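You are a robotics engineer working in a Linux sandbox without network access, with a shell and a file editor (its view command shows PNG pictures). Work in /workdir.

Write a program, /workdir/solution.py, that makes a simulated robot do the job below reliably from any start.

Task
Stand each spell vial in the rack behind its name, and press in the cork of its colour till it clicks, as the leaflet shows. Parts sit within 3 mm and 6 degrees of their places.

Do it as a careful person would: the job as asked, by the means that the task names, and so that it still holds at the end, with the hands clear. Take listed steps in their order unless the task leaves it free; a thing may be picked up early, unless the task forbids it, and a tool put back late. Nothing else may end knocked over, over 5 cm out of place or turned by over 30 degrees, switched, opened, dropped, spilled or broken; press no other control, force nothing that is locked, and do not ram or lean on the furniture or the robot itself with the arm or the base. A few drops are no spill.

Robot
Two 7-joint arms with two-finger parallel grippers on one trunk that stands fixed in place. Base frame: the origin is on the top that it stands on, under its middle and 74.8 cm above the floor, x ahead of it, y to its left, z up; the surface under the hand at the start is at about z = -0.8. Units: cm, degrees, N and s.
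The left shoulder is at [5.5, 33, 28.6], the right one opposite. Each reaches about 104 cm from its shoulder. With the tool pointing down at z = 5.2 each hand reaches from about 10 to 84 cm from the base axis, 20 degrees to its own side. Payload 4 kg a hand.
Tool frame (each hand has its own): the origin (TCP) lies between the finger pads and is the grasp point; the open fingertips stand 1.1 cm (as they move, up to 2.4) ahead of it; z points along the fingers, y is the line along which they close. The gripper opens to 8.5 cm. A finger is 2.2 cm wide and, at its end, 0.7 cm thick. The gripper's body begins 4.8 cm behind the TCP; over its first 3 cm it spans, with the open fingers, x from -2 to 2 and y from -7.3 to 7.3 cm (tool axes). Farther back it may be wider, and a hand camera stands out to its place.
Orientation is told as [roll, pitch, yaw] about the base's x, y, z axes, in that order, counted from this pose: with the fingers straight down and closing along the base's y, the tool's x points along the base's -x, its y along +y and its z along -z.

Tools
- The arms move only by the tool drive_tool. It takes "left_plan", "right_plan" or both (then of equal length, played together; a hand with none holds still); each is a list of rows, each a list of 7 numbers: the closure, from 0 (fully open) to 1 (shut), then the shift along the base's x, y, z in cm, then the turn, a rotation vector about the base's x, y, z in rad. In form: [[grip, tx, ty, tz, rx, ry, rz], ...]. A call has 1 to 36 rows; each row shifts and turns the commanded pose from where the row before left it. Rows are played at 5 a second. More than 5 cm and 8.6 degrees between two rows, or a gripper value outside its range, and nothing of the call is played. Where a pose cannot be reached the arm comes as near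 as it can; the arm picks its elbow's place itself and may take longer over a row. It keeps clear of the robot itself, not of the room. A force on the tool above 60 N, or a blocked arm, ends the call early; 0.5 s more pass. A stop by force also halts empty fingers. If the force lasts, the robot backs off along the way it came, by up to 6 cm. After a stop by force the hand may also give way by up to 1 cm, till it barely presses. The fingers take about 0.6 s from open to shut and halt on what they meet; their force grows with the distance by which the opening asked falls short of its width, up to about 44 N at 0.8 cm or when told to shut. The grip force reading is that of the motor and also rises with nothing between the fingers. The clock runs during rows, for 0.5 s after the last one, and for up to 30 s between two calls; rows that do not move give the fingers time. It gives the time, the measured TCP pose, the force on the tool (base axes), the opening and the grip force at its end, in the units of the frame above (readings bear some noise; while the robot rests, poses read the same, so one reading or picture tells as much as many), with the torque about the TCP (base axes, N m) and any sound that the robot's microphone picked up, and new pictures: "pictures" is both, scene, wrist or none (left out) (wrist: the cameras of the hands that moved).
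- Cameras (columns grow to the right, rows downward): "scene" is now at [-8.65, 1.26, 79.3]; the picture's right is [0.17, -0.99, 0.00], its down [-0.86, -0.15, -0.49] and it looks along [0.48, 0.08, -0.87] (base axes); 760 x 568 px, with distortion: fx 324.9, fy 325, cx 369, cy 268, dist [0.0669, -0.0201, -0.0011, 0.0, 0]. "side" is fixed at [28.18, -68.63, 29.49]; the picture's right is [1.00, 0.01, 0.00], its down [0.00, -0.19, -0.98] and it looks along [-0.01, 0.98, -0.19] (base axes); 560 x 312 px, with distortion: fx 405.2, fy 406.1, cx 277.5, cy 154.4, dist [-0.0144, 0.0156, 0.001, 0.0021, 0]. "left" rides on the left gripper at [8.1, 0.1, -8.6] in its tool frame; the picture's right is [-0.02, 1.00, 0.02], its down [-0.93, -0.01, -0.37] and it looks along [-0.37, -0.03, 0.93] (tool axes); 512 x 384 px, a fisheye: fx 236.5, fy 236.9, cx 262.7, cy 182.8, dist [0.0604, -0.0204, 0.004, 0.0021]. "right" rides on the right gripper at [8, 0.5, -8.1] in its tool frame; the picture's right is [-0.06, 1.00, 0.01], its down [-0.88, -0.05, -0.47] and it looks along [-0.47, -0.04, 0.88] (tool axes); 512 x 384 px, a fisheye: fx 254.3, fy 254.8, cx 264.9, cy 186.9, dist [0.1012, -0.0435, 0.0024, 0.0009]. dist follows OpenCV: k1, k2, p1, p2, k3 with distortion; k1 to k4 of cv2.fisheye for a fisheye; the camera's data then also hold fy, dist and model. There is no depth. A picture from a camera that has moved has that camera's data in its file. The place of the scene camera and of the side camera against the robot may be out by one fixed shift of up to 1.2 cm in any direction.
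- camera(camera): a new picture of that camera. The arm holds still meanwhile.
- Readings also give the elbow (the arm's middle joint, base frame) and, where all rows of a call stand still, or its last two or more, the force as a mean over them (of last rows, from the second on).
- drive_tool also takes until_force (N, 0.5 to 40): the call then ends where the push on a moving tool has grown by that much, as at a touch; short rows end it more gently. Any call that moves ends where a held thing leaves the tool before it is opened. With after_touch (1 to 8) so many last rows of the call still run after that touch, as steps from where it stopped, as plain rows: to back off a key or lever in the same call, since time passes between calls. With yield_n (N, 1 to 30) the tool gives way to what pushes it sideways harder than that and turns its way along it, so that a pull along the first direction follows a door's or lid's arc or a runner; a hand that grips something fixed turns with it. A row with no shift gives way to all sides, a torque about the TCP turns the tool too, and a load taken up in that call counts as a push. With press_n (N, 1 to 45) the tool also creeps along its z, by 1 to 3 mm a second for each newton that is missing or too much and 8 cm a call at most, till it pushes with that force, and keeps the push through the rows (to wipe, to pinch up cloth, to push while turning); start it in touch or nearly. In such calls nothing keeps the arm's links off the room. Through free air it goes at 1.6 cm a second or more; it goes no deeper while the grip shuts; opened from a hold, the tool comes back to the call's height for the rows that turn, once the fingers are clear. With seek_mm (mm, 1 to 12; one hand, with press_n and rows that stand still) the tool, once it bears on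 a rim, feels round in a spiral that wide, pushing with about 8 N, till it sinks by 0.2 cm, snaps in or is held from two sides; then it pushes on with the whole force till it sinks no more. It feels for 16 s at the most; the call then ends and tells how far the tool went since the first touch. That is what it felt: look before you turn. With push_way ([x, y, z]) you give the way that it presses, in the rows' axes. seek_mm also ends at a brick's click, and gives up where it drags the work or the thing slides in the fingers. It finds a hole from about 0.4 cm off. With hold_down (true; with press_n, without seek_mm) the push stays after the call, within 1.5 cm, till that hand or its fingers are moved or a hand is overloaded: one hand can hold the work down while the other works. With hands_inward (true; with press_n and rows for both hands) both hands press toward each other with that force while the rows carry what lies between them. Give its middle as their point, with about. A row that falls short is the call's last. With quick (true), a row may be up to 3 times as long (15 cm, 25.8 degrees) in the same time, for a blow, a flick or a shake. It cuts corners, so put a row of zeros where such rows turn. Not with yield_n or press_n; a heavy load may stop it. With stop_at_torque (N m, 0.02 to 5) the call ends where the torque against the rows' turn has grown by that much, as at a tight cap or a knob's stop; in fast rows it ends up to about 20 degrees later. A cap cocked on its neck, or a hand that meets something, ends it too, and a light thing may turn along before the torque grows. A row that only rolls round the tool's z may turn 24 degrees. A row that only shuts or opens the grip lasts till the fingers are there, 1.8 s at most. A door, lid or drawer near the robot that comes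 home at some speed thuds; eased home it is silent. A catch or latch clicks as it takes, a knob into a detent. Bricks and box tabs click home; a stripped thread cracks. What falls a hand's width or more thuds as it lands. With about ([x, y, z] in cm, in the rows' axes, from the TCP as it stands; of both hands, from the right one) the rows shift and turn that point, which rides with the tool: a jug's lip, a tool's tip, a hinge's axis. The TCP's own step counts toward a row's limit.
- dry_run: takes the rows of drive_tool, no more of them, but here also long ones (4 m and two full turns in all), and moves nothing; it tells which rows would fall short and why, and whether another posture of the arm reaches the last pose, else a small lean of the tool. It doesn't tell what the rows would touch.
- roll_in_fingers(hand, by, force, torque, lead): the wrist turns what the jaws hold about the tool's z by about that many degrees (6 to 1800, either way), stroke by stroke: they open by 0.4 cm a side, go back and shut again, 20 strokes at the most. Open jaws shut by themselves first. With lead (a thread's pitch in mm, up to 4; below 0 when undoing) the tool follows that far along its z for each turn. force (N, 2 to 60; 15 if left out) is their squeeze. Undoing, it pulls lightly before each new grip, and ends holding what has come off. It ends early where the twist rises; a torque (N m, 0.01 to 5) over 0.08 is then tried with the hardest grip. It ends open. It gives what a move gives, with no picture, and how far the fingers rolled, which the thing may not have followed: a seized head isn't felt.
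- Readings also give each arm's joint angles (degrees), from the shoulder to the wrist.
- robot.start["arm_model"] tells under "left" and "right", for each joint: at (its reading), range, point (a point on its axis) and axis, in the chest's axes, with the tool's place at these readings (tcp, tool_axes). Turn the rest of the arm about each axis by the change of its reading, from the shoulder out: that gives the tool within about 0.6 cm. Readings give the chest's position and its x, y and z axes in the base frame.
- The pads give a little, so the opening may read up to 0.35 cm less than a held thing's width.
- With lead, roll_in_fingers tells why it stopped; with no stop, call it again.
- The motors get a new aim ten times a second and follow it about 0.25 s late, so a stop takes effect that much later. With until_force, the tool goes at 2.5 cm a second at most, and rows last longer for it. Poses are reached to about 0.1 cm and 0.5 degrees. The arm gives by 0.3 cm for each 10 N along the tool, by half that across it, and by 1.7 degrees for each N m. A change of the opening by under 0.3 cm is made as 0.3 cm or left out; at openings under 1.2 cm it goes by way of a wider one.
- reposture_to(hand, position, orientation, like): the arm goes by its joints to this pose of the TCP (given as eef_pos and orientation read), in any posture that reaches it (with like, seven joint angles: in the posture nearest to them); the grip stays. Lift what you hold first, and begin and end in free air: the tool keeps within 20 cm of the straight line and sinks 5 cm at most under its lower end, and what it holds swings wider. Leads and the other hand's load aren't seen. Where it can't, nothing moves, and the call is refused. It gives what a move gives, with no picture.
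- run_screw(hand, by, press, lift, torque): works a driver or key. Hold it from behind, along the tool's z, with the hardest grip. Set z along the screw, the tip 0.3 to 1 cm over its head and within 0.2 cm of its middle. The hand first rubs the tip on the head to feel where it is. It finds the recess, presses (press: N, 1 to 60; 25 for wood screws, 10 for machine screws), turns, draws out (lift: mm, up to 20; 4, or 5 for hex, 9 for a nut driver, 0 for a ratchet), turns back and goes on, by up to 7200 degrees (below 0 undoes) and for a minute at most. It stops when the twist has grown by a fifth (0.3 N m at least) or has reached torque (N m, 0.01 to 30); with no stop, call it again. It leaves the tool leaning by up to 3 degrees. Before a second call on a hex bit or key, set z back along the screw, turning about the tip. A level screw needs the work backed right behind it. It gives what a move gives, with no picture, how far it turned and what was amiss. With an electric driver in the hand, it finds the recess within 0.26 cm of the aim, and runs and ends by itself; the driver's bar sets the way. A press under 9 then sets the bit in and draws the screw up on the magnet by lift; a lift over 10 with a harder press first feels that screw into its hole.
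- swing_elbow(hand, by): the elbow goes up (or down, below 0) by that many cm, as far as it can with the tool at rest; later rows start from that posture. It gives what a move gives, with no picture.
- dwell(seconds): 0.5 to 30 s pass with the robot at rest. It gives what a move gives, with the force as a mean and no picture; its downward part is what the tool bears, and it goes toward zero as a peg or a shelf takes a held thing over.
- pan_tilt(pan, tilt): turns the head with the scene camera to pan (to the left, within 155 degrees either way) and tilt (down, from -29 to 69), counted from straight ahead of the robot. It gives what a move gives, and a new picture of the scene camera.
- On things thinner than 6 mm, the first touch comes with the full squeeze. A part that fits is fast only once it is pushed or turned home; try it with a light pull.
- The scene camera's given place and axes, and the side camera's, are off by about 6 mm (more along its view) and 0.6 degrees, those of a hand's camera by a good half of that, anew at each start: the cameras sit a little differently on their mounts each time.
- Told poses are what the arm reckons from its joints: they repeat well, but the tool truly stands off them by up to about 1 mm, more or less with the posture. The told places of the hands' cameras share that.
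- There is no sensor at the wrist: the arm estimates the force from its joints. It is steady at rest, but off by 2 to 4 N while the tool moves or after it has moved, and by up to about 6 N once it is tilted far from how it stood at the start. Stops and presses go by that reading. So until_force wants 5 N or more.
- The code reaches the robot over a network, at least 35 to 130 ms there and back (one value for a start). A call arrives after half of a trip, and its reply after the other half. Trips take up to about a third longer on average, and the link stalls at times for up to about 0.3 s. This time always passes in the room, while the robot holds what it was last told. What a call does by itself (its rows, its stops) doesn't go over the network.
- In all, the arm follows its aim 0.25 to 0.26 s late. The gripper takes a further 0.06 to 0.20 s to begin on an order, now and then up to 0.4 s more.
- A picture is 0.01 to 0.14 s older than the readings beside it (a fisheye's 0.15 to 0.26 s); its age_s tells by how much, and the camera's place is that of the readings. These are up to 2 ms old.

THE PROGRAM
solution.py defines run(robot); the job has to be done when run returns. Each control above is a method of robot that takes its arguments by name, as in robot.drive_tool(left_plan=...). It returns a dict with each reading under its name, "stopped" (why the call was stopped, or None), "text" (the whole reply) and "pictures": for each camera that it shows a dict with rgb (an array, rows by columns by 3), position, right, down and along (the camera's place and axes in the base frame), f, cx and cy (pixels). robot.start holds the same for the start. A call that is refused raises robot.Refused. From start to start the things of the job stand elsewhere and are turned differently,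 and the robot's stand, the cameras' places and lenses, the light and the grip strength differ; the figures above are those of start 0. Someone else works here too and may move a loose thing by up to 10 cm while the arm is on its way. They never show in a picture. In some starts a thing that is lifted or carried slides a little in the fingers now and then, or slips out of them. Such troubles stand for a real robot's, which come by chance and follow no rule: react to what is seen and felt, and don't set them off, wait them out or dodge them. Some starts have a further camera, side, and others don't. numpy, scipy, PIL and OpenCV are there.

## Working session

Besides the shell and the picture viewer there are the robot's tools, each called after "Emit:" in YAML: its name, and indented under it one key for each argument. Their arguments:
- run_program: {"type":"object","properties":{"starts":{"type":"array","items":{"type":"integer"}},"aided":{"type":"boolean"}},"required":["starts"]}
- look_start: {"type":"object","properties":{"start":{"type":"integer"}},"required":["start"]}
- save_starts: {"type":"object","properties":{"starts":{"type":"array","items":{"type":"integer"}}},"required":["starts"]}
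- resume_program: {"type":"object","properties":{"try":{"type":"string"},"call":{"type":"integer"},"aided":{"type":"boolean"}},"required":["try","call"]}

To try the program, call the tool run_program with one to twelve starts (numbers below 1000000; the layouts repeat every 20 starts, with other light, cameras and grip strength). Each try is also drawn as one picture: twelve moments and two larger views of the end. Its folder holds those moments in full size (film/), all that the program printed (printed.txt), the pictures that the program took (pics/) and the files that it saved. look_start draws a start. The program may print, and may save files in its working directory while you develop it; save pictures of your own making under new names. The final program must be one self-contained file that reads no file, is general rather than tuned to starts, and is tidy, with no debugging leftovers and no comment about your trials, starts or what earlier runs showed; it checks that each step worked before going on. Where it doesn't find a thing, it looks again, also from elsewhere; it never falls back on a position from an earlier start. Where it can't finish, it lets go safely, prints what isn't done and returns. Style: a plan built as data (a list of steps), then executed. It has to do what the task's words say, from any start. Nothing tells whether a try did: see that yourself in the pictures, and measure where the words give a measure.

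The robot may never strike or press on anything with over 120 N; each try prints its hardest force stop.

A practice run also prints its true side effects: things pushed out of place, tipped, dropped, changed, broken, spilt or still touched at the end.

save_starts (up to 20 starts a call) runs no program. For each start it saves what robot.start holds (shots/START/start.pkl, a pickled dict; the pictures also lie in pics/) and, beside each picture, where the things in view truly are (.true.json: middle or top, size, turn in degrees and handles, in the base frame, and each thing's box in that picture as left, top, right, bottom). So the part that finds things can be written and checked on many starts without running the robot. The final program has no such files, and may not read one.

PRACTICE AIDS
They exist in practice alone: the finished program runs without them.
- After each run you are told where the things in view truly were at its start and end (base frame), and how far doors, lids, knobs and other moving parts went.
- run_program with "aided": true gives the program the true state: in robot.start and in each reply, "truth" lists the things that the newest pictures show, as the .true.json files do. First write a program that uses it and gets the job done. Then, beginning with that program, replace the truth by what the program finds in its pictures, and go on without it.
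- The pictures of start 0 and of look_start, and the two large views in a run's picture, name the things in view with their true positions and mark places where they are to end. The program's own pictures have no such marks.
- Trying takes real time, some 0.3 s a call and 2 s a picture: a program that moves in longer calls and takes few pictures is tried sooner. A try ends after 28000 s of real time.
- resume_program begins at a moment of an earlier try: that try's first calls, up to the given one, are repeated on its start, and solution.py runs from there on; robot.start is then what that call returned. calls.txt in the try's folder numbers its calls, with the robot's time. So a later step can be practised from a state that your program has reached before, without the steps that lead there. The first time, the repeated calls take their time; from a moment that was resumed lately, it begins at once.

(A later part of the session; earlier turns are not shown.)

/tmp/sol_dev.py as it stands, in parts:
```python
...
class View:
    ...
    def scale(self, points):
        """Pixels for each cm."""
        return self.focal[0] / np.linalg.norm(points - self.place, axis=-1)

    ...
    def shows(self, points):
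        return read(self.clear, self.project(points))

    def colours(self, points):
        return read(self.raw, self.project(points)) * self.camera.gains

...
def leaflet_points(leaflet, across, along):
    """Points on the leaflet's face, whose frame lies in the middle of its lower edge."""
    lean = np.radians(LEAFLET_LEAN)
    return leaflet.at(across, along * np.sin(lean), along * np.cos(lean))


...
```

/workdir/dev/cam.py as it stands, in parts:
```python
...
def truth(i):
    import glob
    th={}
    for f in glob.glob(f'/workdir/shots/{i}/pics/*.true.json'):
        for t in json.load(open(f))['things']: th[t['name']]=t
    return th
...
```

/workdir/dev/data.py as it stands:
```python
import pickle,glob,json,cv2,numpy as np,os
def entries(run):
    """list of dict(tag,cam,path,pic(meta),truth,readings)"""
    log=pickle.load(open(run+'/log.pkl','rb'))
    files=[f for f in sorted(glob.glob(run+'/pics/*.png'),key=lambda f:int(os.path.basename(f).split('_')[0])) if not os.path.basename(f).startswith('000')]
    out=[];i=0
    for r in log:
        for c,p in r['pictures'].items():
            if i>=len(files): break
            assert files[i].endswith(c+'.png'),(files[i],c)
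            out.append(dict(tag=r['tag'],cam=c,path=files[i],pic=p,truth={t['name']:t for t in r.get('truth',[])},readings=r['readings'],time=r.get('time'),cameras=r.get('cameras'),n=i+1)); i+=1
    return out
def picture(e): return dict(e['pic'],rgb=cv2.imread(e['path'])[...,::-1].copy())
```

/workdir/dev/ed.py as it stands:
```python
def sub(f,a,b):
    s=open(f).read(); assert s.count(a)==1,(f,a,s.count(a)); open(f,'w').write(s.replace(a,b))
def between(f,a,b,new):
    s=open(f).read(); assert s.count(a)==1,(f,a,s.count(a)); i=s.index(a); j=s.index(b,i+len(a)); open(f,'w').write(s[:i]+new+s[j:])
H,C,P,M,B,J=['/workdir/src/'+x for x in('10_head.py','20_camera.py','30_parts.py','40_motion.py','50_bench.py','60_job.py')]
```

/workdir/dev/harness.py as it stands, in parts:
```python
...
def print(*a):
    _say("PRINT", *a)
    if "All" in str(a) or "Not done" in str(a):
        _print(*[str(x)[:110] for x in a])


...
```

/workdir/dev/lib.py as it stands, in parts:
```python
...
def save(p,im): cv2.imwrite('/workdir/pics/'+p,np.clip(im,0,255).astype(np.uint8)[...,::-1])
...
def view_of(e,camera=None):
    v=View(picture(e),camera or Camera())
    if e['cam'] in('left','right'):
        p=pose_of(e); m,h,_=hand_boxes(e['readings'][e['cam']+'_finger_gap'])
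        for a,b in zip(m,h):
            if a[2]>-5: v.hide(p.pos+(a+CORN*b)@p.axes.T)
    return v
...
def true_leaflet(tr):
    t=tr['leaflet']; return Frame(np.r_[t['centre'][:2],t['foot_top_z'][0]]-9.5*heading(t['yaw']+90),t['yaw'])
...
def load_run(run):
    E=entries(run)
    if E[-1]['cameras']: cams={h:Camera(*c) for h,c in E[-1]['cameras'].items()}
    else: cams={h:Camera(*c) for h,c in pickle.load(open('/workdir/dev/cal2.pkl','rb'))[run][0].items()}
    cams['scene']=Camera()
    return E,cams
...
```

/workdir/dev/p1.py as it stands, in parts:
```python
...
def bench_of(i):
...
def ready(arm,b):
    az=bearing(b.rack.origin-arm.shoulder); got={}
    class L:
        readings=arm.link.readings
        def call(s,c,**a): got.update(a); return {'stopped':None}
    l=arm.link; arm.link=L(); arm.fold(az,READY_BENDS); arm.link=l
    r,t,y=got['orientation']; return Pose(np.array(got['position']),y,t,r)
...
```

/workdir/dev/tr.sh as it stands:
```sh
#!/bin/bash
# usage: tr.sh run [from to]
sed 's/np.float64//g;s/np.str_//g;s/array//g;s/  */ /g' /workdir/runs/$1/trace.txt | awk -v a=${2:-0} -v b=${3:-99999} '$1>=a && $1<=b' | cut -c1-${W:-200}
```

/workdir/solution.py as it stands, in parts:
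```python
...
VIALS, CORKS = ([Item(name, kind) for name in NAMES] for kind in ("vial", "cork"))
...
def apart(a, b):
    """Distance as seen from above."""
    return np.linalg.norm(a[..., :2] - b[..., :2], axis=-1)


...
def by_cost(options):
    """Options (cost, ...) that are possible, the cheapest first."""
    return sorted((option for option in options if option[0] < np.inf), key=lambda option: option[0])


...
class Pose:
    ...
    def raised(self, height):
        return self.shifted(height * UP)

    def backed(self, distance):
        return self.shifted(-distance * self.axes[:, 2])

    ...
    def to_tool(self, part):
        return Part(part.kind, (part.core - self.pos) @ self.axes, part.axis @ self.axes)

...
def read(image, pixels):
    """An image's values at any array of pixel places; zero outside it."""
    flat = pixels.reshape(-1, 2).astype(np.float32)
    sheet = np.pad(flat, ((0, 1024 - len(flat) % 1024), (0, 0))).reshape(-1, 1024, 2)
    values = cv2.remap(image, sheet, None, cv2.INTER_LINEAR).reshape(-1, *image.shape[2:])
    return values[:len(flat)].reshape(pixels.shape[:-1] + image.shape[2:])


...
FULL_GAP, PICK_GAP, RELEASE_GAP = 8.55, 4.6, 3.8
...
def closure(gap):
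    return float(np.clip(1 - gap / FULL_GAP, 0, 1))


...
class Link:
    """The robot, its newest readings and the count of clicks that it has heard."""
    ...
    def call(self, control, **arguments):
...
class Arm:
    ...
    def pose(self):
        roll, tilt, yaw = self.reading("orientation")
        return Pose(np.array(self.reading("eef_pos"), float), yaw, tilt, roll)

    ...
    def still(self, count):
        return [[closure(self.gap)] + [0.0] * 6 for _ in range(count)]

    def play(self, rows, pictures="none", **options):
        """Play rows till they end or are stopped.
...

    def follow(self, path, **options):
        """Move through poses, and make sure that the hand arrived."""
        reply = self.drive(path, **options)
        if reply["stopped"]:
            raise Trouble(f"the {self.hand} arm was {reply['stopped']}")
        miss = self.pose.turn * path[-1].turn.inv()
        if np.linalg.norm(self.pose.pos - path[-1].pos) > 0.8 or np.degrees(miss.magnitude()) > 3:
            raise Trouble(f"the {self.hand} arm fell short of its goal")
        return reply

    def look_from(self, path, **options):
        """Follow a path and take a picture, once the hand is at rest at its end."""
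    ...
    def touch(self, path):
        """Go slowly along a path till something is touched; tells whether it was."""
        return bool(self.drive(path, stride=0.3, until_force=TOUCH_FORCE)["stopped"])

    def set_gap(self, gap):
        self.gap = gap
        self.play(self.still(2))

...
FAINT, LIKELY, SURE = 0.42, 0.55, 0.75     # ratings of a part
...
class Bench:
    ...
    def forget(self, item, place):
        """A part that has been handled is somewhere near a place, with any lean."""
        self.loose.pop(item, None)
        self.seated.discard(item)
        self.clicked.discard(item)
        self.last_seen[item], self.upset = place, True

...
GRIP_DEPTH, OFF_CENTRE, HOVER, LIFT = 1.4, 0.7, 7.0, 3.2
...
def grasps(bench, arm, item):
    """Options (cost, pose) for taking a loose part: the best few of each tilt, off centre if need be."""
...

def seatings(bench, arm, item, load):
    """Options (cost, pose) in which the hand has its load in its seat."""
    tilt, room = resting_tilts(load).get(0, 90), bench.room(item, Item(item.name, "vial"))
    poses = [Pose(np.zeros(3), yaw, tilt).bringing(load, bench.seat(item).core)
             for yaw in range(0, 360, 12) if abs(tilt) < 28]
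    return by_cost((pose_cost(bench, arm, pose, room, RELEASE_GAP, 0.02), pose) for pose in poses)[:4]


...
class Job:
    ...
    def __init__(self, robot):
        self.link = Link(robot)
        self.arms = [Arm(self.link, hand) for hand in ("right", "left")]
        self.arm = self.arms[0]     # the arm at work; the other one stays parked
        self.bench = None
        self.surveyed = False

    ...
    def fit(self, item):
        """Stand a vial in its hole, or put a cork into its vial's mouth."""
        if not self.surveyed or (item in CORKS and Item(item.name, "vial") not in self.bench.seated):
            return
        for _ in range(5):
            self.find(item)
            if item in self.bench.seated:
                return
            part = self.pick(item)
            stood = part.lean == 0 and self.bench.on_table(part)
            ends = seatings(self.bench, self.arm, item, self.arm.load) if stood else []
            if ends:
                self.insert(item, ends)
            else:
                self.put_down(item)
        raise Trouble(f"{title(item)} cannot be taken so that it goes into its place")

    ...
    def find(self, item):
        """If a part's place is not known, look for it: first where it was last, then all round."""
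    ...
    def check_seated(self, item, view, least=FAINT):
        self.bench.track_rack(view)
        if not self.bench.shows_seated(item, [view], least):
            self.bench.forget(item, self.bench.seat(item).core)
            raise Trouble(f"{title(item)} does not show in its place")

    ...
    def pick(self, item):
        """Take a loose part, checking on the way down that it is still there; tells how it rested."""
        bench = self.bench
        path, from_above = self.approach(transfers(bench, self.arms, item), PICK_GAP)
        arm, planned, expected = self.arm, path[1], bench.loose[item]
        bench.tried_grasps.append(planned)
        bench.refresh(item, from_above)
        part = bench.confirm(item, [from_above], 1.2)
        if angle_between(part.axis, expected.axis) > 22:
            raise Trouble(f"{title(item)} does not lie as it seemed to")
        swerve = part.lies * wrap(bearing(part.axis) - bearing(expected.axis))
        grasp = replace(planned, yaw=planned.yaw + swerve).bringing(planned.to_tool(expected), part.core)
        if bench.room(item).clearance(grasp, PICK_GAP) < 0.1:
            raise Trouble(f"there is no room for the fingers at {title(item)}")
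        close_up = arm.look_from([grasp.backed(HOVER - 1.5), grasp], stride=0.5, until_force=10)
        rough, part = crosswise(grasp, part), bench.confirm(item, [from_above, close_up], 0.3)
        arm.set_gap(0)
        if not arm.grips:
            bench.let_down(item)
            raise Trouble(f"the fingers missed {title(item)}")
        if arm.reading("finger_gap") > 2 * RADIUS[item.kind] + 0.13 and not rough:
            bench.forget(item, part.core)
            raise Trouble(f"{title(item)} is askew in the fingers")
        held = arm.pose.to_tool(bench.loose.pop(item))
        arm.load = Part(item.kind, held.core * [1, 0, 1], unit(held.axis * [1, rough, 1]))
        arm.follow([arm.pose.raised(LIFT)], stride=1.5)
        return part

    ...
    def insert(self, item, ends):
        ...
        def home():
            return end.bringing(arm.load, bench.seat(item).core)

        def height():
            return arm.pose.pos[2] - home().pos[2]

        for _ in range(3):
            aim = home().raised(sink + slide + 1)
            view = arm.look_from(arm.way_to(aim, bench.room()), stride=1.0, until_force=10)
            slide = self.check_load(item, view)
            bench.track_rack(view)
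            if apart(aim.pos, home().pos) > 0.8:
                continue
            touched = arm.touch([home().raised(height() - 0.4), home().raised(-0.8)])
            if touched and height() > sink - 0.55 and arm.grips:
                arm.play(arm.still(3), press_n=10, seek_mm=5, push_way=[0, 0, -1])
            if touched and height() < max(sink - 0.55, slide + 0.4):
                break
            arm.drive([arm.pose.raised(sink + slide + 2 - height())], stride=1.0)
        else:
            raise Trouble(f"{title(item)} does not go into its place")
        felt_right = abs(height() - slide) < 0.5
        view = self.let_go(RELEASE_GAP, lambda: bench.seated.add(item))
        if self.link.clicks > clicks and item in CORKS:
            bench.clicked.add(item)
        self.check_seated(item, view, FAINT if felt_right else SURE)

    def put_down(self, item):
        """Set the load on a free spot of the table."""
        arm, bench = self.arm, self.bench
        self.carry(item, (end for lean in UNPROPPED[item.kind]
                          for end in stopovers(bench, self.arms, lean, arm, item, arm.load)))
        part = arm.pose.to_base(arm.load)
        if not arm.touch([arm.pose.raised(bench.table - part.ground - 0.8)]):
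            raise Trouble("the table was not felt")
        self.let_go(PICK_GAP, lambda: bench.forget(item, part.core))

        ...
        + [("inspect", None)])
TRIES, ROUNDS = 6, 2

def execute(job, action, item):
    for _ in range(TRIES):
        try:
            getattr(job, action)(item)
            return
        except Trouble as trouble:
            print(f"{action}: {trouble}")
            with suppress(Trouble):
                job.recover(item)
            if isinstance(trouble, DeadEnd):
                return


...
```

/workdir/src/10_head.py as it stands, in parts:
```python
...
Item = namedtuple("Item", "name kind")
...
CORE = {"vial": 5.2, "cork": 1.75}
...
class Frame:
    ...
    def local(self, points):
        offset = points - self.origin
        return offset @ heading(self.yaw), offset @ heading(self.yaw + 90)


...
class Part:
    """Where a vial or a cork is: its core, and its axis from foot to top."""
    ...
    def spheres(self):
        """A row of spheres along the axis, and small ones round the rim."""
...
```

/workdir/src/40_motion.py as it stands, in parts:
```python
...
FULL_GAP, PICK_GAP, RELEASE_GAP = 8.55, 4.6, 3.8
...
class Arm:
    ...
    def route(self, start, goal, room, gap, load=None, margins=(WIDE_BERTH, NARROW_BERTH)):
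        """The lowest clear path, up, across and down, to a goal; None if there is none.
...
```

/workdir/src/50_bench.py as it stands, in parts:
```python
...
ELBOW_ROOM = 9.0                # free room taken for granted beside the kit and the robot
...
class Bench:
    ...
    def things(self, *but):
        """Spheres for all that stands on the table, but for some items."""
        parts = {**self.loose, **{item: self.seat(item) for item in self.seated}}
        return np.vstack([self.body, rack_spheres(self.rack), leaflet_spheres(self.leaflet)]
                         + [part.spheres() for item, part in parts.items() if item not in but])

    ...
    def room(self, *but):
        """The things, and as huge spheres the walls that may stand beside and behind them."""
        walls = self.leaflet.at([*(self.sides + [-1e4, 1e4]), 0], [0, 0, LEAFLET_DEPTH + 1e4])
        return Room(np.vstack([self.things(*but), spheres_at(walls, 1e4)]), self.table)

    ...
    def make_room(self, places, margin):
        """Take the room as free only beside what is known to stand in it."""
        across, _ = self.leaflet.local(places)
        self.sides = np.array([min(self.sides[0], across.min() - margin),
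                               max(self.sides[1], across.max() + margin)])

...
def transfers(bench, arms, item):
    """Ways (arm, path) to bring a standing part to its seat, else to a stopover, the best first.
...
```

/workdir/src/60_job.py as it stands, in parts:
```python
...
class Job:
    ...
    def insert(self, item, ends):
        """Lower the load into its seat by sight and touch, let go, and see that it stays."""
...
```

```bash
cd /workdir && cat dev/cam.py | head -40; ls shots | wc -l; cd dev && cat > /tmp/l1.py <<'EOF'
import sys; sys.path.insert(0,'/workdir/dev')
import cam, os, numpy as np
from collections import defaultdict
G=defaultdict(lambda: defaultdict(list))
for s in sorted(int(x) for x in os.listdir('/workdir/shots') if x.isdigit()):
    t=cam.truth(s)
    r=t.get('vial rack')
    if not r: print('norack',s); continue
    G[s%20][(round(r['centre'][0]),round(r['centre'][1]),r['yaw'])].append(s)
for k in sorted(G):
    print(k,{a:(b if len(b)<4 else len(b)) for a,b in G[k].items()})
EOF
python /tmp/l1.py
```

```text
import numpy as np, cv2, json, pickle
class View:
    def __init__(s,d):
        s.rgb=np.asarray(d['rgb']).astype(np.float32); s.p=np.array(d['position'],float)
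        M=np.array([d['right'],d['down'],d['along']],float).T
        u,_,vt=np.linalg.svd(M); s.R=u@vt
        s.f=np.array([d['f'],d['fy']]); s.c=np.array([d['cx'],d['cy']]); s.k=np.array(d['dist'],float); s.fish=d['model']=='fisheye'
    def project(s,P):
        q=(np.asarray(P,float)-s.p)@s.R
        k=s.k
        if s.fish:
            r=np.hypot(q[...,0],q[...,1])+1e-12; t=np.arctan2(r,q[...,2]); t2=t*t
            d=t*(1+t2*(k[0]+t2*(k[1]+t2*(k[2]+t2*k[3]))))
            return q[...,:2]*(d/r)[...,None]*s.f+s.c
        x=q[...,0]/q[...,2];y=q[...,1]/q[...,2];r2=x*x+y*y
        g=1+r2*(k[0]+r2*(k[1]+r2*k[4]))
        return np.stack([x*g+2*k[2]*x*y+k[3]*(r2+2*x*x),y*g+k[2]*(r2+2*y*y)+2*k[3]*x*y],-1)*s.f+s.c
    def ray(s,uv):
        K=np.array([[s.f[0],0,s.c[0]],[0,s.f[1],s.c[1]],[0,0,1]])
        uv=np.asarray(uv,float).reshape(-1,1,2)
        n=(cv2.fisheye.undistortPoints(uv,K,s.k) if s.fish else cv2.undistortPoints(uv,K,s.k))[:,0]
        d=np.c_[n,np.ones(len(n))]@s.R.T
        return d/np.linalg.norm(d,axis=1,keepdims=True)
    def onz(s,uv,z):
        d=s.ray(uv); return s.p+d*((z-s.p[2])/d[:,2])[:,None]
    def sample(s,P):
        uv=s.project(P).astype(np.float32)
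        return cv2.remap(s.rgb,uv[...,0],uv[...,1],cv2.INTER_CUBIC)
def load(path):
    d=json.load(open(path+'.json')); d['rgb']=cv2.imread(path+'.png')[...,::-1]; return d
def truth(i):
    import glob
    th={}
    for f in glob.glob(f'/workdir/shots/{i}/pics/*.true.json'):
        for t in json.load(open(f))['things']: th[t['name']]=t
    return th
def save(p,im): cv2.imwrite('/workdir/pics/'+p,np.clip(im,0,255).astype(np.uint8)[...,::-1])
220
0 {(37, 10, -97.0): 11}
1 {(35, 7, -93.0): 11}
2 {(30, 2, -92.0): 11}
3 {(32, 10, -76.0): 9, (32, 10, -75.0): [23, 1063]}
4 {(27, 6, -92.0): 11}
5 {(27, -5, -136.0): 9, (31, 22, -91.0): [1085, 1145]}
6 {(27, -5, -121.0): 11}
7 {(37, 12, -91.0): 11}
8 {(33, 4, -86.0): 11}
9 {(38, 15, -85.0): 11}
10 {(36, 15, -84.0): 11}
11 {(34, 17, -95.0): 11}
12 {(28, 9, -77.0): 11}
13 {(32, -3, -102.0): 11}
14 {(35, 10, -92.0): 11}
15 {(35, -8, -98.0): 11}
16 {(32, 2, -96.0): 11}
17 {(36, 4, -94.0): 11}
18 {(36, 2, -104.0): 11}
19 {(37, 7, -81.0): 11}
```

```bash
cd /workdir && for r in 016_start82 016_start84 016_start91 016_start97 016_start99 023_start48112 023_start555512 023_start618031 034_start1085 034_start1150; do echo $r; W=170 dev/tr.sh $r | grep -B2 -A1 "went since the first touch"; done
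```

```text
016_start82
1089.1 load 107 slide 0.85 err [-0.62 0.12 -0.08] tilt 90 gap 2.55
1091.3 touch True above end 1.79 [0.2, 1.1, 0.8]
1108.5 drive_tool fit.insert ['the right tool went since the first touch: [-0.69, -0.26, -0.01]']
1111.8 seated 108 1.06 err [-0.56 -0.06 -0.89] tilt 83
016_start84
 934.3 load 75 slide 0.00 err [-0.17 0.02 -0.18] tilt 89 gap 2.4
 936.4 touch True above end 1.89 [0.3, -0.1, 1.1]
 953.6 drive_tool fit.insert ['the right tool went since the first touch: [-0.56, -0.08, 0.06]']
 954.6 PRINT fit: the right arm fell short of its goal
016_start91
 631.9 load 55 slide 0.00 err [-0.02 -0.03 -0.06] tilt 0 gap 2.49
 634.1 touch True above end 3.23 [1.5, -1.1, -2.1]
 637.9 drive_tool fit.insert ['the right tool went since the first touch: [0.02, -0.01, -2.48]', 'stopped in row 3 (right hand): it sank and bears again, or is held from 
 640.8 seated 56 0.74 err [0.05 0. 0. ] tilt 0
016_start97
 915.2 load 107 slide 0.00 err [-0.42 -0.49 -0.15] tilt 91 gap 2.4
 917.4 touch True above end 1.79 [-1.3, 0.0, 2.8]
 934.6 drive_tool fit.insert ['the left tool went since the first touch: [-0.57, 0.06, 0.05]']
 937.7 load 108 slide 0.00 err [-0.39 -0.43 -0.16] tilt 90 gap 2.4
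 939.8 touch True above end 1.79 [0.7, -0.3, 3.6]
 957.0 drive_tool fit.insert ['the left tool went since the first touch: [-0.56, 0.01, 0.06]']
 960.1 load 109 slide 0.00 err [-0.42 -0.47 -0.22] tilt 90 gap 2.4
 962.4 touch True above end 1.77 [-0.2, 2.0, 2.9]
 979.5 drive_tool fit.insert ['the left tool went since the first touch: [-0.43, -0.59, 0.0]']
 980.7 PRINT fit: the black cork does not go into its place
016_start99
 701.5 load 82 slide 0.00 err [-0.23 -0.48 -0.02] tilt 65 gap 2.72
 703.6 touch True above end 1.82 [-2.8, -0.2, -0.8]
 720.8 drive_tool fit.insert ['the left tool went since the first touch: [0.46, -0.42, -0.23]']
 724.1 load 83 slide 0.00 err [-0.15 -0.22 -0.22] tilt 76 gap 2.56
 726.2 touch True above end 1.51 [-2.0, -0.3, 3.1]
 743.4 drive_tool fit.insert ['the left tool went since the first touch: [-0.53, 0.25, 0.02]']
 746.5 load 84 slide 0.00 err [-0.16 -0.17 -0.23] tilt 77 gap 2.56
 748.9 touch True above end 1.52 [-0.5, 1.7, 1.6]
 766.0 drive_tool fit.insert ['the left tool went since the first touch: [-0.53, 0.22, 0.02]']
 767.2 PRINT fit: the black cork does not go into its place
--
 851.8 load 100 slide 0.00 err [-0.51 -0.08 -0.04] tilt 65 gap 2.59
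 853.9 touch True above end 1.83 [-1.1, 0.6, 2.2]
 871.1 drive_tool fit.insert ['the left tool went since the first touch: [-0.12, -0.19, 0.03]']
 874.1 load 101 slide 0.00 err [-0.52 -0.09 -0.02] tilt 67 gap 2.56
 876.2 touch True above end 1.80 [-0.4, 1.2, 2.7]
 893.4 drive_tool fit.insert ['the left tool went since the first touch: [-0.36, 0.46, 0.03]']
 896.5 load 102 slide 0.00 err [-0.54 -0.06 -0.05] tilt 68 gap 2.56
 898.5 touch True above end 1.79 [-0.7, 0.2, 2.6]
 915.5 drive_tool fit.insert ['the left tool went since the first touch: [-0.46, 0.03, -0.13]']
 916.7 PRINT fit: the black cork does not go into its place
023_start48112
 283.3 load 35 slide 0.00 err [ 0.01 -0.03 -0.01] tilt 0 gap 2.49
 285.4 touch True above end 3.31 [-3.0, 0.5, 0.5]
 288.7 drive_tool fit.insert ['the right tool went since the first touch: [0.0, 0.01, -2.5]', 'stopped in row 3 (right hand): it sank and bears again, or is held from two
 291.5 seated 36 1.05 err [-0. -0.09 0.04] tilt 0
023_start555512
 225.8 load 25 slide 0.00 err [ 0.18 -0.07 0.1 ] tilt 0 gap 2.48
 227.8 touch True above end 3.29 [-0.8, -0.5, -1.3]
 231.0 drive_tool fit.insert ['the right tool went since the first touch: [0.04, -0.04, -2.48]', 'stopped in row 3 (right hand): it sank and bears again, or is held from 
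 233.8 seated 26 0.85 err [0. 0.02 0.09] tilt 0
023_start618031
 326.2 load 30 slide 0.00 err [-0. 0.08 -0.03] tilt 0 gap 2.47
 328.3 touch True above end 3.33 [0.3, 0.2, 0.1]
 338.6 drive_tool fit.insert ['the left tool went since the first touch: [-0.09, 0.25, 0.04]', 'stopped in row 3 (left hand): it sank and bears again, or is held from two
 341.4 seated 31 0.83 err [ 0.01 0.01 -0.02] tilt 0
034_start1085
 298.6 load 27 slide 0.00 err [-0.01 0.02 -0.03] tilt 1 gap 2.48
 300.7 touch True above end 3.21 [-1.1, 0.5, 1.4]
 308.8 drive_tool fit.insert ['the right tool went since the first touch: [-0.03, -0.22, 0.02]', 'stopped in row 3 (right hand): it sank and bears again, or is held from 
 311.5 seated 28 0.98 err [-0.1 -0.02 -0.04] tilt 0
034_start1150
 241.1 load 25 slide 1.63 err [ 0.34 -0.35 0. ] tilt 0 gap 2.48
 244.1 touch True above end 3.42 [2.0, 0.1, 2.2]
 251.8 drive_tool fit.insert ['the right tool went since the first touch: [0.25, -0.4, -2.6]', 'stopped in row 3 (right hand): it sank and bears again, or is held from tw
 254.8 seated 26 0.86 err [ 0.02 -0.08 0.06] tilt 0
--
 277.7 load 30 slide 0.00 err [ 0.04 -0.02 0.01] tilt 1 gap 2.48
 279.8 touch True above end 3.19 [0.5, -0.8, 2.0]
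 298.4 drive_tool fit.insert ['the right tool went since the first touch: [0.08, -0.11, 0.01]']
 301.7 PRINT fit: the right arm fell short of its goal
```

```bash
cd /workdir && ls pics | grep -i leaf; cd dev && cat > /tmp/lf.py <<'EOF'
import sys; sys.path.insert(0,'/workdir/dev')
from lib import *
import cam
best=[]
for run in ('034_start1085','034_start1150','034_start1003'):
    E,cams=load_run(run); s=int(run.split('start')[1]); lf=true_leaflet(cam.truth(s))
    g=np.meshgrid(np.linspace(-21,21,1260),np.linspace(29.7,0,890)); P=leaflet_points(lf,*g)
    for e in E:
        if e['cam']=='scene': continue
        v=view_of(e,cams[e['cam']]); q=P[::40,::40]
        best.append((float((v.shows(q)*v.scale(q)).mean()*v.shows(q).mean()**4),run,e,cams,P))
best.sort(key=lambda x:-x[0]); sc,run,e,cams,P=best[0]; print(sc,run)
save('leaf2.png',view_of(e,cams[e['cam']]).colours(P))
EOF
python /tmp/lf.py
```

```text
leaf_final.pngTraceback (most recent call last):
  File "/tmp/lf.py", line 6, in <module>
    E,cams=load_run(run); s=int(run.split('start')[1]); lf=true_leaflet(cam.truth(s))
           ~~~~~~~~^^^^^
  File "/workdir/dev/lib.py", line 34, in load_run
    E=entries(run)
  File "/workdir/dev/data.py", line 4, in entries
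    log=pickle.load(open(run+'/log.pkl','rb'))
                    ~~~~^^^^^^^^^^^^^^^^^^^^^
FileNotFoundError: [Errno 2] No such file or directory: '034_start1085/log.pkl'
```

View /workdir/pics/leaf2.png

```text
The path /workdir/pics/leaf2.png does not exist. Please provide a valid path.
```

View /workdir/pics/leaf_final.png

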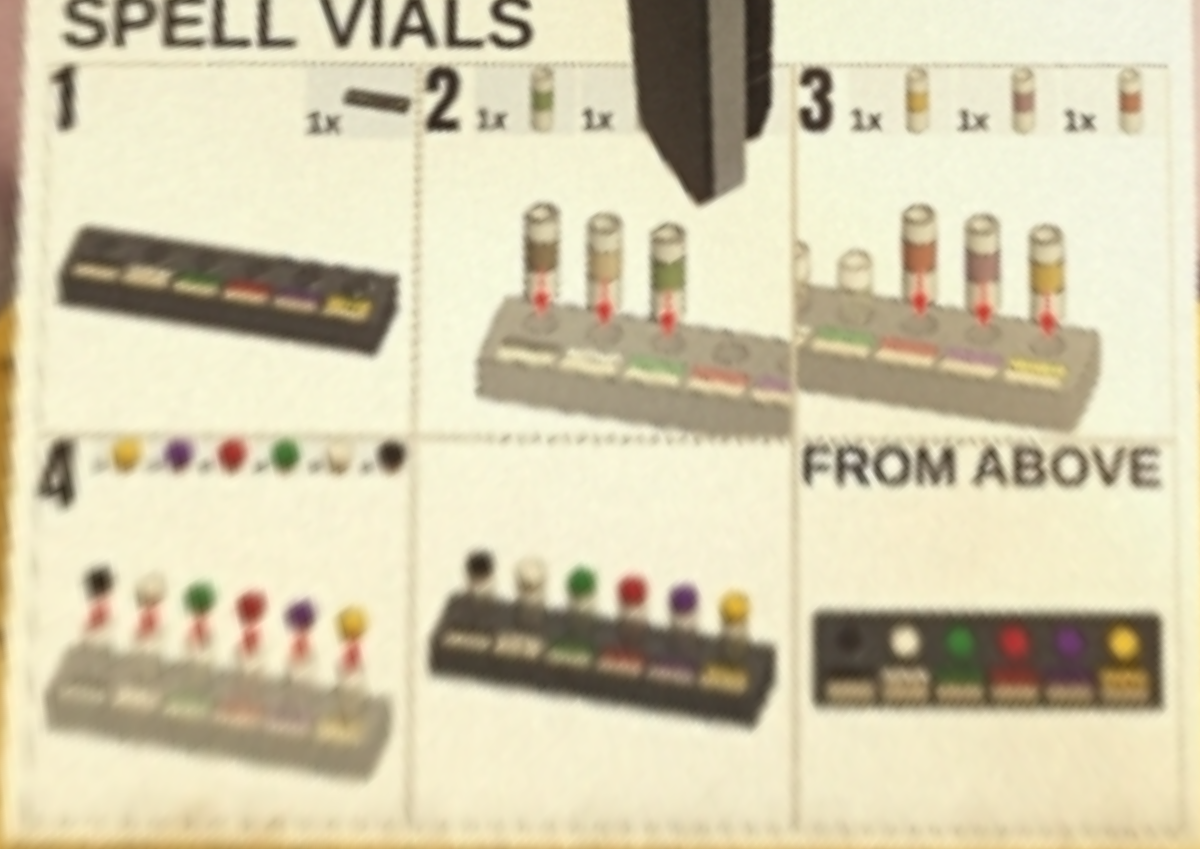

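Emit:
save_starts:
  starts: [2000,2001,2002,2003,2004,2005,2006,2007,2008,2009,2010,2011,2012,2013,2014,2015,2016,2017,2018,2019]

```text
shots/2000: start.pkl, pics/000_scene.true.json, pics/000_right.true.json, pics/000_left.true.json, pics/000_side.true.json
shots/2001: start.pkl, pics/000_scene.true.json, pics/000_right.true.json, pics/000_left.true.json, pics/000_side.true.json
shots/2002: start.pkl, pics/000_scene.true.json, pics/000_right.true.json, pics/000_left.true.json, pics/000_side.true.json
shots/2003: start.pkl, pics/000_scene.true.json, pics/000_right.true.json, pics/000_left.true.json, pics/000_side.true.json
shots/2004: start.pkl, pics/000_scene.true.json, pics/000_right.true.json, pics/000_left.true.json, pics/000_side.true.json
shots/2005: start.pkl, pics/000_scene.true.json, pics/000_right.true.json, pics/000_left.true.json, pics/000_side.true.json
shots/2006: start.pkl, pics/000_scene.true.json, pics/000_right.true.json, pics/000_left.true.json, pics/000_side.true.json
shots/2007: start.pkl, pics/000_scene.true.json, pics/000_right.true.json, pics/000_left.true.json, pics/000_side.true.json
shots/2008: start.pkl, pics/000_scene.true.json, pics/000_right.true.json, pics/000_left.true.json, pics/000_side.true.json
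shots/2009: start.pkl, pics/000_scene.true.json, pics/000_right.true.json, pics/000_left.true.json, pics/000_side.true.json
shots/2010: start.pkl, pics/000_scene.true.json, pics/000_right.true.json, pics/000_left.true.json, pics/000_side.true.json
shots/2011: start.pkl, pics/000_scene.true.json, pics/000_right.true.json, pics/000_left.true.json, pics/000_side.true.json
shots/2012: start.pkl, pics/000_scene.true.json, pics/000_right.true.json, pics/000_left.true.json, pics/000_side.true.json
shots/2013: start.pkl, pics/000_scene.true.json, pics/000_right.true.json, pics/000_left.true.json, pics/000_side.true.json
shots/2014: start.pkl, pics/000_scene.true.json, pics/000_right.true.json, pics/000_left.true.json, pics/000_side.true.json
shots/2015: start.pkl, pics/000_scene.true.json, pics/000_right.true.json, pics/000_left.true.json, pics/000_side.true.json
shots/2016: start.pkl, pics/000_scene.true.json, pics/000_right.true.json, pics/000_left.true.json, pics/000_side.true.json
shots/2017: start.pkl, pics/000_scene.true.json, pics/000_right.true.json, pics/000_left.true.json, pics/000_side.true.json
shots/2018: start.pkl, pics/000_scene.true.json, pics/000_right.true.json, pics/000_left.true.json, pics/000_side.true.json
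shots/2019: start.pkl, pics/000_scene.true.json, pics/000_right.true.json, pics/000_left.true.json, pics/000_side.true.json
```

```bash
cd /workdir/dev && nproc && cat > p8.py <<'EOF'
# map: where can a lone standing part be taken?
from p1 import *
from multiprocessing import Pool
i=int(sys.argv[1]); kind=sys.argv[2]
def cell(xy):
    job,b=bench_of(i); it=Item('sage',kind); b.loose.clear()
    p=np.array([*xy,b.table+CORE[kind]]); part=Part(kind,p); th=b.things(); sp=part.spheres()
    u,v=b.leaflet.local(p)
    if (np.linalg.norm(th[:,None,:2]-sp[:,:2],axis=2)-th[:,None,3]-sp[:,3])[th[:,2]<b.table+9].min()<1 or v>-1: return ' '
    b.loose[it]=part; b.make_room(p,ELBOW_ROOM)
    for a in job.arms: a.parked=True
    got=next(((arm,path) for arm,path in itertools.islice(transfers(b,job.arms,it),40) if arm.route(ready(arm,b),path[0],b.room(),PICK_GAP)),None)
    if not got: return '#'
    c=got[0].hand[0]
    return c.upper() if abs(got[1][1].tilt)>25 else c
import cam as _c
_t=_c.truth; _c.truth=lambda k:_t(k if k==i else i)
ys=np.arange(57,-52,-3.); xs=np.arange(51,1,-3.)
with Pool() as P: R=P.map(cell,[(x,y) for x in xs for y in ys],4)
print('    y=57 ... -51')
for k,x in enumerate(xs): print('%3d'%x,''.join(R[k*len(ys):(k+1)*len(ys)]))
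EOF
time OMP_NUM_THREADS=1 OPENBLAS_NUM_THREADS=1 python p8.py 1085 cork
```

```text
2
    y=57 ... -51
 51                       rrrrrrrrrrrrrrr
 48                   rrrrrrrrrrrrrrrrrrr
 45                  rrrrrrrrrlrrrrrrrrrr
 42              rrrrrrrrrrrrrllrrrrrrrrr
 39         rrrrrrrrrrrrrrrrrrrllrrrrrrrr
 36 lll ll            rrrrrrrrllllrrrrrrr
 33 llllll            rrrrrrrlllllrrrrrrr
 30 llllll            rrrrrrllllllllrrrrr
 27 lllllr            rrrrrlllllllllrrrrr
 24 llllrrrrrrrrrrrrrrrrrrllllllllllllrrr
 21 llllrrrrrrrrrrrrrrrrrlllllllllllllllr
 18 llllllrrrrrrrrrrrrrrrllllllllllllLLLr
 15 lllRRRRrrrrrrrrrrrrrrlllllllllllLLLLL
 12 llRLLL#   rrrrrrrrrrrllllllll   ####L
  9 llL###     rrrrrrrrrrlllllll     ####
  6 l#####     rrrrrr     llllll     ####
  3 l#####     rrrrrr     llllll     ####
real	4m7.626s
user	7m57.212s
sys	0m0.481s
```

```bash
cd /workdir && python /tmp/l1.py | grep "\[" ; cat src/[1-6]*.py > solution.py && cat >> solution.py <<'EOF'


def run(robot):
    link = Link(robot)
    def show(t, r):
        print(t, r["time"], r["right_eef_pos"], r["right_orientation"], r["right_contact_force"], r["right_finger_gap"], r["stopped"])
    def go(rows, **k):
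        return link.call("drive_tool", right_plan=rows, **k)
    show("start", robot.start)
    show("seek", go([[1,0,0,0,0,0,0]]*3, press_n=10, seek_mm=5, push_way=[0,0,-1]))
    c = closure(3.8)
    show("open", go([[c,0,0,0,0,0,0]]*2))
    show("back", go([[c,0,0,3.5,0,0,0]]*2+[[c,0,0,0,0,0,0]]*3))
EOF
```

```text
3 {(32, 10, -76.0): 10, (32, 10, -75.0): [23, 1063]}
5 {(27, -5, -136.0): 10, (31, 22, -91.0): [1085, 1145]}
```

Emit:
resume_program:
  try: "034_start1150"
  call: 127

```text
start 1150: the program ran to its end; ended at 302 s after 3 calls; force stops 0; side effects: none; picture: runs/036_start1150/film.png
truly, at the start (base frame, cm): salt vial middle [22.4, 33.9, 3.4], turned -174.0 degrees; ash vial middle [40.5, -9.2, 3.4], turned -102.0 degrees; sage vial middle [30.5, 33.9, 3.4], turned -86.0 degrees; rose vial middle [34.9, -14.3, 3.4], turned -94.0 degrees; lavender vial middle [40.0, 36.9, 3.4], turned -36.0 degrees; marigold vial middle [32.6, -8.9, 3.4], turned -5.0 degrees; black cork middle [26.0, 12.4, 0.9], turned -75.0 degrees; white cork middle [17.3, 17.5, 0.9], turned -92.0 degrees; green cork middle [29.9, -0.8, 0.9], turned -98.0 degrees; red cork middle [27.3, 27.7, 0.9], turned -53.0 degrees; purple cork middle [44.7, 18.9, 0.9], turned -94.0 degrees; yellow cork middle [44.5, 13.6, 0.9], turned -91.0 degrees; vial rack middle [36.0, 15.4, 1.5], turned -84.0 degrees; leaflet middle [62.5, 8.0, 12.9], turned -81.0 degrees
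truly, at the end (base frame, cm): salt vial middle [36.4, 28.0, 4.4], turned 59.0 degrees; ash vial middle [36.8, 23.0, 4.4], turned -162.0 degrees; sage vial middle [37.3, 18.1, 4.4], turned -71.0 degrees; rose vial middle [37.9, 13.1, 4.4], turned -126.0 degrees; lavender vial middle [40.0, 36.9, 3.4], turned -36.0 degrees; marigold vial middle [32.6, -8.9, 3.4], turned -5.0 degrees; black cork middle [26.0, 12.4, 0.9], turned -75.0 degrees; white cork middle [17.3, 17.5, 0.9], turned -92.0 degrees; green cork middle [29.9, -0.8, 0.9], turned -98.0 degrees; red cork middle [27.3, 27.7, 0.9], turned -53.0 degrees; purple cork middle [44.7, 18.9, 0.9], turned -94.0 degrees; yellow cork middle [44.5, 13.6, 0.9], turned -91.0 degrees; vial rack middle [36.0, 15.4, 1.5], turned -84.0 degrees; leaflet middle [62.5, 8.0, 12.9], turned -81.0 degrees
start 279.8 [37.93, 12.97, 9.66] [0.0, -0.1, -60.1] [0.5, -0.8, 2.0] 2.48 stopped in row 8 (right hand): the force on the tool changed by as much as was asked; the commanded pose now lies on the row's line, as far along as the tool got
seek 298.4 [38.03, 12.86, 7.23] [0.1, 0.8, -55.6] [-3.2, 5.4, 8.4] 2.48 None
open 300.1 [38.02, 12.86, 7.22] [0.1, 0.8, -55.7] [1.5, -0.7, 1.6] 3.75 None
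back 301.7 [38.52, 12.15, 13.68] [-0.5, 0.0, -56.2] [0.8, 0.2, 2.7] 3.75 None
```

```bash
cd /workdir && python - <<'EOF'
import sys; sys.path.insert(0,'dev')
from ed import *
sub(J,'''            touched = arm.touch([home().raised(height() - 0.4), home().raised(-0.8)])
            if touched and height() > sink - 0.55 and arm.grips:
                arm.play(arm.still(3), press_n=10, seek_mm=5, push_way=[0, 0, -1])
            if touched and height() < max(sink - 0.55, slide + 0.4):
''','''            touched = arm.touch([home().raised(height() - 0.4), home().raised(-0.8)])
            if touched and on_rim():    # it may only have grazed the rim
                touched = arm.touch([arm.pose.raised(-0.8 - height())])
            if touched and on_rim():
                arm.play(arm.still(3), press_n=10, seek_mm=5, push_way=[0, 0, -1])
            if touched and height() < max(sink - 0.55, slide + 0.4):
''')
sub(J,'''            return arm.pose.pos[2] - home().pos[2]

''','''            return arm.pose.pos[2] - home().pos[2]

        def on_rim():
            return height() > sink - 0.55 and arm.grips

''')
sub(J,'''        view = self.let_go(RELEASE_GAP, lambda: bench.seated.add(item))
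        if self.link.clicks > clicks and item in CORKS:
            bench.clicked.add(item)
        self.check_seated(item, view, FAINT if felt_right else SURE)
''','''        self.check_seated(item, self.let_go(RELEASE_GAP), FAINT if felt_right else SURE)
        bench.seated.add(item)
        if self.link.clicks > clicks and item in CORKS:
            bench.clicked.add(item)
''')
between(J,'''        self.let_go(PICK_GAP, lambda''','''        arm = self.arm
        if arm.parked or self.bench is None''','''        self.let_go(PICK_GAP)
        bench.forget(item, part.core)

    def let_go(self, gap):
        """Open the fingers and draw back; gives a view from there."""
        self.arm.set_gap(gap)
        view = self.arm.look_from([self.arm.pose.backed(HOVER)])
        self.arm.load = None
        return view

    def recover(self):
        """After trouble: put down what is still held, note what was lost, and get the hand clear."""
''')
sub(J,'''        arm = self.arm
        if arm.parked or self.bench is None''','''        arm, item = self.arm, self.taken
        if arm.parked or self.bench is None''')
sub(J,'job.recover(item)','job.recover()')
sub(J,'''        self.bench = None
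''','''        self.taken = None           # the item that it took last
        self.bench = None
''')
sub(J,'''        held = arm.pose.to_tool(bench.loose.pop(item))
''','''        self.taken, held = item, arm.pose.to_tool(bench.loose.pop(item))
''')
sub(J,'''                return
            part = self.pick(item)
''','''                return
            if neighbour := in_the_way(self.bench, self.arms, item):
                self.pick(neighbour)
                self.put_down(neighbour)
                self.find(neighbour)
                continue
            part = self.pick(item)
''')
f=[x for x in (B,J,M) if 'def seatings' in open(x).read()][0]
sub(f,'''def seatings(''','''def in_the_way(bench, arms, item):
    """If no hand can take a part, the nearest other one that keeps the hands from it; else None."""
    def can_take(without):
        cleared = copy.copy(bench)
        cleared.loose = {other: part for other, part in bench.loose.items() if other != without}
        return any(grasps(cleared, arm, item) for arm in arms)

    others = by_cost((apart(part.core, bench.loose[item].core), other) for other, part in bench.loose.items())
    return next(filter(can_take, [None] + [other for _, other in others[1:4]]), None)


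def seatings(''')
EOF
grep -n "def seatings" src/*.py; awk 'length>110' src/*.py; cat src/[1-6]*.py dev/harness.py > solution.py; python -c "import solution"
```

```text
src/50_bench.py:284:def seatings(bench, arm, item, load):
```

```bash
cd /workdir && python - <<'EOF'
import sys; sys.path.insert(0,'dev')
from ed import *
between(B,'def in_the_way','def seatings','''def in_the_way(bench, arms, item):
    """If no hand can take a part, a neighbour that has to be set aside first; else None."""
    def can_take(wanted, without=None):
        cleared = copy.copy(bench)
        cleared.loose = {other: part for other, part in bench.loose.items() if other != without}
        return any(grasps(cleared, arm, wanted) for arm in arms)

    if can_take(item):
        return None
    nearest = sorted(bench.loose, key=lambda other: apart(bench.loose[other].core, bench.loose[item].core))
    return next((other for other in nearest[1:4] if can_take(item, other) and can_take(other)), None)


''')
between(J,'''        self.arm.set_gap(gap)
        view = self.arm.look_from''','''    def recover''','''        arm, pose = self.arm, self.arm.pose
        arm.set_gap(gap)
        arm.load = None
        try:
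            return arm.look_from([arm.pose.backed(HOVER)], leeway=2.0)
        except Trouble:
            self.bench.forget(self.taken, pose.pos)
            raise

''')
sub(M,'''    def follow(self, path, **options):''','''    def follow(self, path, leeway=0.8, **options):''')
sub(M,'''path[-1].pos) > 0.8 or np.degrees''','''path[-1].pos) > leeway or np.degrees''')
sub(J,'TRIES, ROUNDS = 6, 2','TRIES, ROUNDS = 6, 3')
EOF
awk 'length>110' src/*.py; cat src/[1-6]*.py dev/harness.py > solution.py; python -c "import solution"
```

```text
(no output)
```

Emit:
run_program:
  starts: [1085,1150,1050]
  aided: true

```text
start 1085: the program ran to its end; ended at 1018 s after 535 calls; force stops 0; side effects: none; picture: runs/037_start1085/film.png
truly, at the start (base frame, cm): salt vial middle [13.8, 45.5, 2.8], turned 117.0 degrees; ash vial middle [37.4, 3.2, 2.8], turned 92.0 degrees; sage vial middle [22.0, 40.7, 2.8], turned -163.0 degrees; rose vial middle [18.7, -1.2, 2.8], turned -64.0 degrees; lavender vial middle [31.4, 50.3, 2.8], turned -96.0 degrees; marigold vial middle [32.2, 1.8, 2.8], turned 131.0 degrees; black cork middle [16.0, 16.3, 0.2], turned -68.0 degrees; white cork middle [14.5, 34.9, 0.2], turned -61.0 degrees; green cork middle [20.4, 9.5, 0.2], turned -81.0 degrees; red cork middle [14.1, 30.2, 0.2], turned -93.0 degrees; purple cork middle [39.6, 23.9, 0.2], turned -111.0 degrees; yellow cork middle [38.9, 18.0, 0.2], turned -96.0 degrees; vial rack middle [31.2, 22.4, 0.8], turned -91.0 degrees; leaflet middle [53.1, 29.8, 12.3], turned -77.0 degrees; candle cup middle [37.5, -28.5, 0.2], turned -105.0 degrees
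truly, at the end (base frame, cm): salt vial middle [33.0, 34.9, 3.8], turned 44.0 degrees; ash vial middle [32.9, 29.9, 3.8], turned 34.0 degrees; sage vial middle [32.9, 24.9, 3.8], turned -123.0 degrees; rose vial middle [32.7, 19.9, 3.8], turned -124.0 degrees; lavender vial middle [32.6, 14.9, 3.8], turned -38.0 degrees; marigold vial middle [32.5, 9.9, 3.8], turned -167.0 degrees; black cork middle [33.0, 34.9, 7.7], turned -31.0 degrees; white cork middle [32.9, 29.9, 7.7], turned -106.0 degrees; green cork middle [32.9, 24.9, 7.7], turned -131.0 degrees; red cork middle [32.7, 19.9, 7.7], turned -140.0 degrees; purple cork middle [32.6, 14.9, 7.7], turned -169.0 degrees; yellow cork middle [32.5, 9.9, 7.7], turned -160.0 degrees
All vials stand corked in the rack.

start 1150: the program ran to its end; ended at 646 s after 343 calls; force stops 0; side effects: none; picture: runs/037_start1150/film.png
truly, at the start (base frame, cm): salt vial middle [22.4, 33.9, 3.4], turned -174.0 degrees; ash vial middle [40.5, -9.2, 3.4], turned -102.0 degrees; sage vial middle [30.5, 33.9, 3.4], turned -86.0 degrees; rose vial middle [34.9, -14.3, 3.4], turned -94.0 degrees; lavender vial middle [40.0, 36.9, 3.4], turned -36.0 degrees; marigold vial middle [32.6, -8.9, 3.4], turned -5.0 degrees; black cork middle [26.0, 12.4, 0.9], turned -75.0 degrees; white cork middle [17.3, 17.5, 0.9], turned -92.0 degrees; green cork middle [29.9, -0.8, 0.9], turned -98.0 degrees; red cork middle [27.3, 27.7, 0.9], turned -53.0 degrees; purple cork middle [44.7, 18.9, 0.9], turned -94.0 degrees; yellow cork middle [44.5, 13.6, 0.9], turned -91.0 degrees; vial rack middle [36.0, 15.4, 1.5], turned -84.0 degrees; leaflet middle [62.5, 8.0, 12.9], turned -81.0 degrees
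truly, at the end (base frame, cm): salt vial middle [36.4, 28.0, 4.4], turned 59.0 degrees; ash vial middle [36.9, 23.0, 4.4], turned -162.0 degrees; sage vial middle [37.4, 18.0, 4.4], turned -69.0 degrees; rose vial middle [37.8, 13.1, 4.4], turned -129.0 degrees; lavender vial middle [38.3, 8.1, 4.4], turned 17.0 degrees; marigold vial middle [38.8, 3.1, 4.4], turned -51.0 degrees; black cork middle [36.4, 28.0, 8.3], turned -127.0 degrees; white cork middle [36.9, 23.0, 8.3], turned -148.0 degrees; green cork middle [37.4, 18.0, 8.3], turned -152.0 degrees; red cork middle [37.8, 13.1, 8.3], turned -106.0 degrees; purple cork middle [38.3, 8.1, 8.3], turned -83.0 degrees; yellow cork middle [38.8, 3.1, 8.3], turned -46.0 degrees
All vials stand corked in the rack.

start 1050: the program ran to its end; ended at 697 s after 358 calls; force stops 0; side effects: none; picture: runs/037_start1050/film.png
truly, at the start (base frame, cm): salt vial middle [22.4, 33.9, 2.9], turned -174.0 degrees; ash vial middle [40.5, -9.2, 2.9], turned -102.0 degrees; sage vial middle [30.5, 33.9, 2.9], turned -86.0 degrees; rose vial middle [34.9, -14.3, 2.9], turned -94.0 degrees; lavender vial middle [40.0, 36.9, 2.9], turned -36.0 degrees; marigold vial middle [32.6, -8.9, 2.9], turned -5.0 degrees; black cork middle [26.0, 12.4, 0.3], turned -75.0 degrees; white cork middle [17.3, 17.5, 0.3], turned -92.0 degrees; green cork middle [29.9, -0.8, 0.3], turned -98.0 degrees; red cork middle [27.3, 27.7, 0.3], turned -53.0 degrees; purple cork middle [44.7, 18.9, 0.3], turned -94.0 degrees; yellow cork middle [44.5, 13.6, 0.3], turned -91.0 degrees; vial rack middle [36.0, 15.4, 0.9], turned -84.0 degrees; leaflet middle [62.5, 8.0, 12.4], turned -81.0 degrees
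truly, at the end (base frame, cm): salt vial middle [36.4, 28.0, 3.9], turned 59.0 degrees; ash vial middle [36.9, 23.1, 3.9], turned -163.0 degrees; sage vial middle [37.4, 18.1, 3.9], turned -78.0 degrees; rose vial middle [37.8, 13.1, 3.9], turned -129.0 degrees; lavender vial middle [38.4, 8.1, 3.9], turned -53.0 degrees; marigold vial middle [38.8, 3.1, 3.9], turned 59.0 degrees; black cork middle [36.4, 28.0, 7.7], turned -127.0 degrees; white cork middle [36.9, 23.1, 7.7], turned -148.0 degrees; green cork middle [37.4, 18.1, 7.7], turned -154.0 degrees; red cork middle [37.8, 13.1, 7.7], turned -110.0 degrees; purple cork middle [38.4, 8.1, 7.7], turned -84.0 degrees; yellow cork middle [38.8, 3.1, 7.7], turned -46.0 degrees
All vials stand corked in the rack.
```

```bash
cd /workdir && cat src/[1-6]*.py > solution.py; W=150 dev/tr.sh 037_start1085 560 | grep "picked\|PRINT\|ELBOW\|snap\|leant\|blocked"; for r in 037_start1085 037_start1150 037_start1050; do echo $r; W=170 dev/tr.sh $r | grep -B1 -A3 "above end 3\.[1-9]" | grep -v "confirm\|search\|fold"; dev/tr.sh $r | grep -c "PRINT fit"; done
```

```text
 561.5 drive_tool press ['heard: snap']
 631.9 picked rose cork right [14.3 29.8 5.3] 136 -25 gap 2.56 q [ 88. 55. 31. 81. -62. 56. -75.]
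 760.6 picked ash cork right [15.1 34.7 5.2] 168 -25 gap 2.56 q [ 79. 69. 26. 43. -50. 81. -67.]
 760.6 PRINT fit: no arm has a clear way there
 817.5 picked ash cork right [18.2 -1.6 5.5] -32 15 gap 2.6 q [ 48. 32. -10. 127. -26. 24. 116.]
 846.8 drive_tool press ['heard: snap']
 860.6 picked sage cork right [20.4 9.6 5.4] 0 0 gap 2.56 q [ 73. 38. 3. 105. -3. 37. 112.]
 888.4 drive_tool press ['heard: snap']
 902.4 picked rose cork right [ 9.5 13.7 5.4] 0 0 gap 2.52 q [ 88. 40. 3. 101. -3. 39. 97.]
 926.5 drive_tool press ['heard: snap']
 940.4 picked lavender cork right [39.7 24. 5.4] 8 0 gap 2.56 q [ 60. 62. 0. 51. -0. 67. 129.]
 964.2 drive_tool press ['heard: snap']
 978.2 picked marigold cork right [39.3 17.9 5.4] 0 15 gap 2.56 q [ 49. 62. -6. 53. -7. 75. 131.]
1003.4 drive_tool press ['heard: snap']
1018.0 PRINT All vials stand corked in the rack.
1018.0 ELBOW most outward 10.9
037_start1085
1
037_start1150
0
037_start1050
 314.6 load 35 slide 0.00 err [ 0.1 -0.03 0.07] tilt 0 gap 2.48
 316.6 touch True above end 3.42 [0.9, -1.1, 0.1]
 317.8 touch True above end 3.41 [1.8, 1.1, 0.7]
 338.0 drive_tool fit.insert ['the left tool went since the first touch: [0.09, 0.23, 0.03]']
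 341.2 seated 36 1.01 err [ 0.01 -0.03 0.01] tilt 0
1
```

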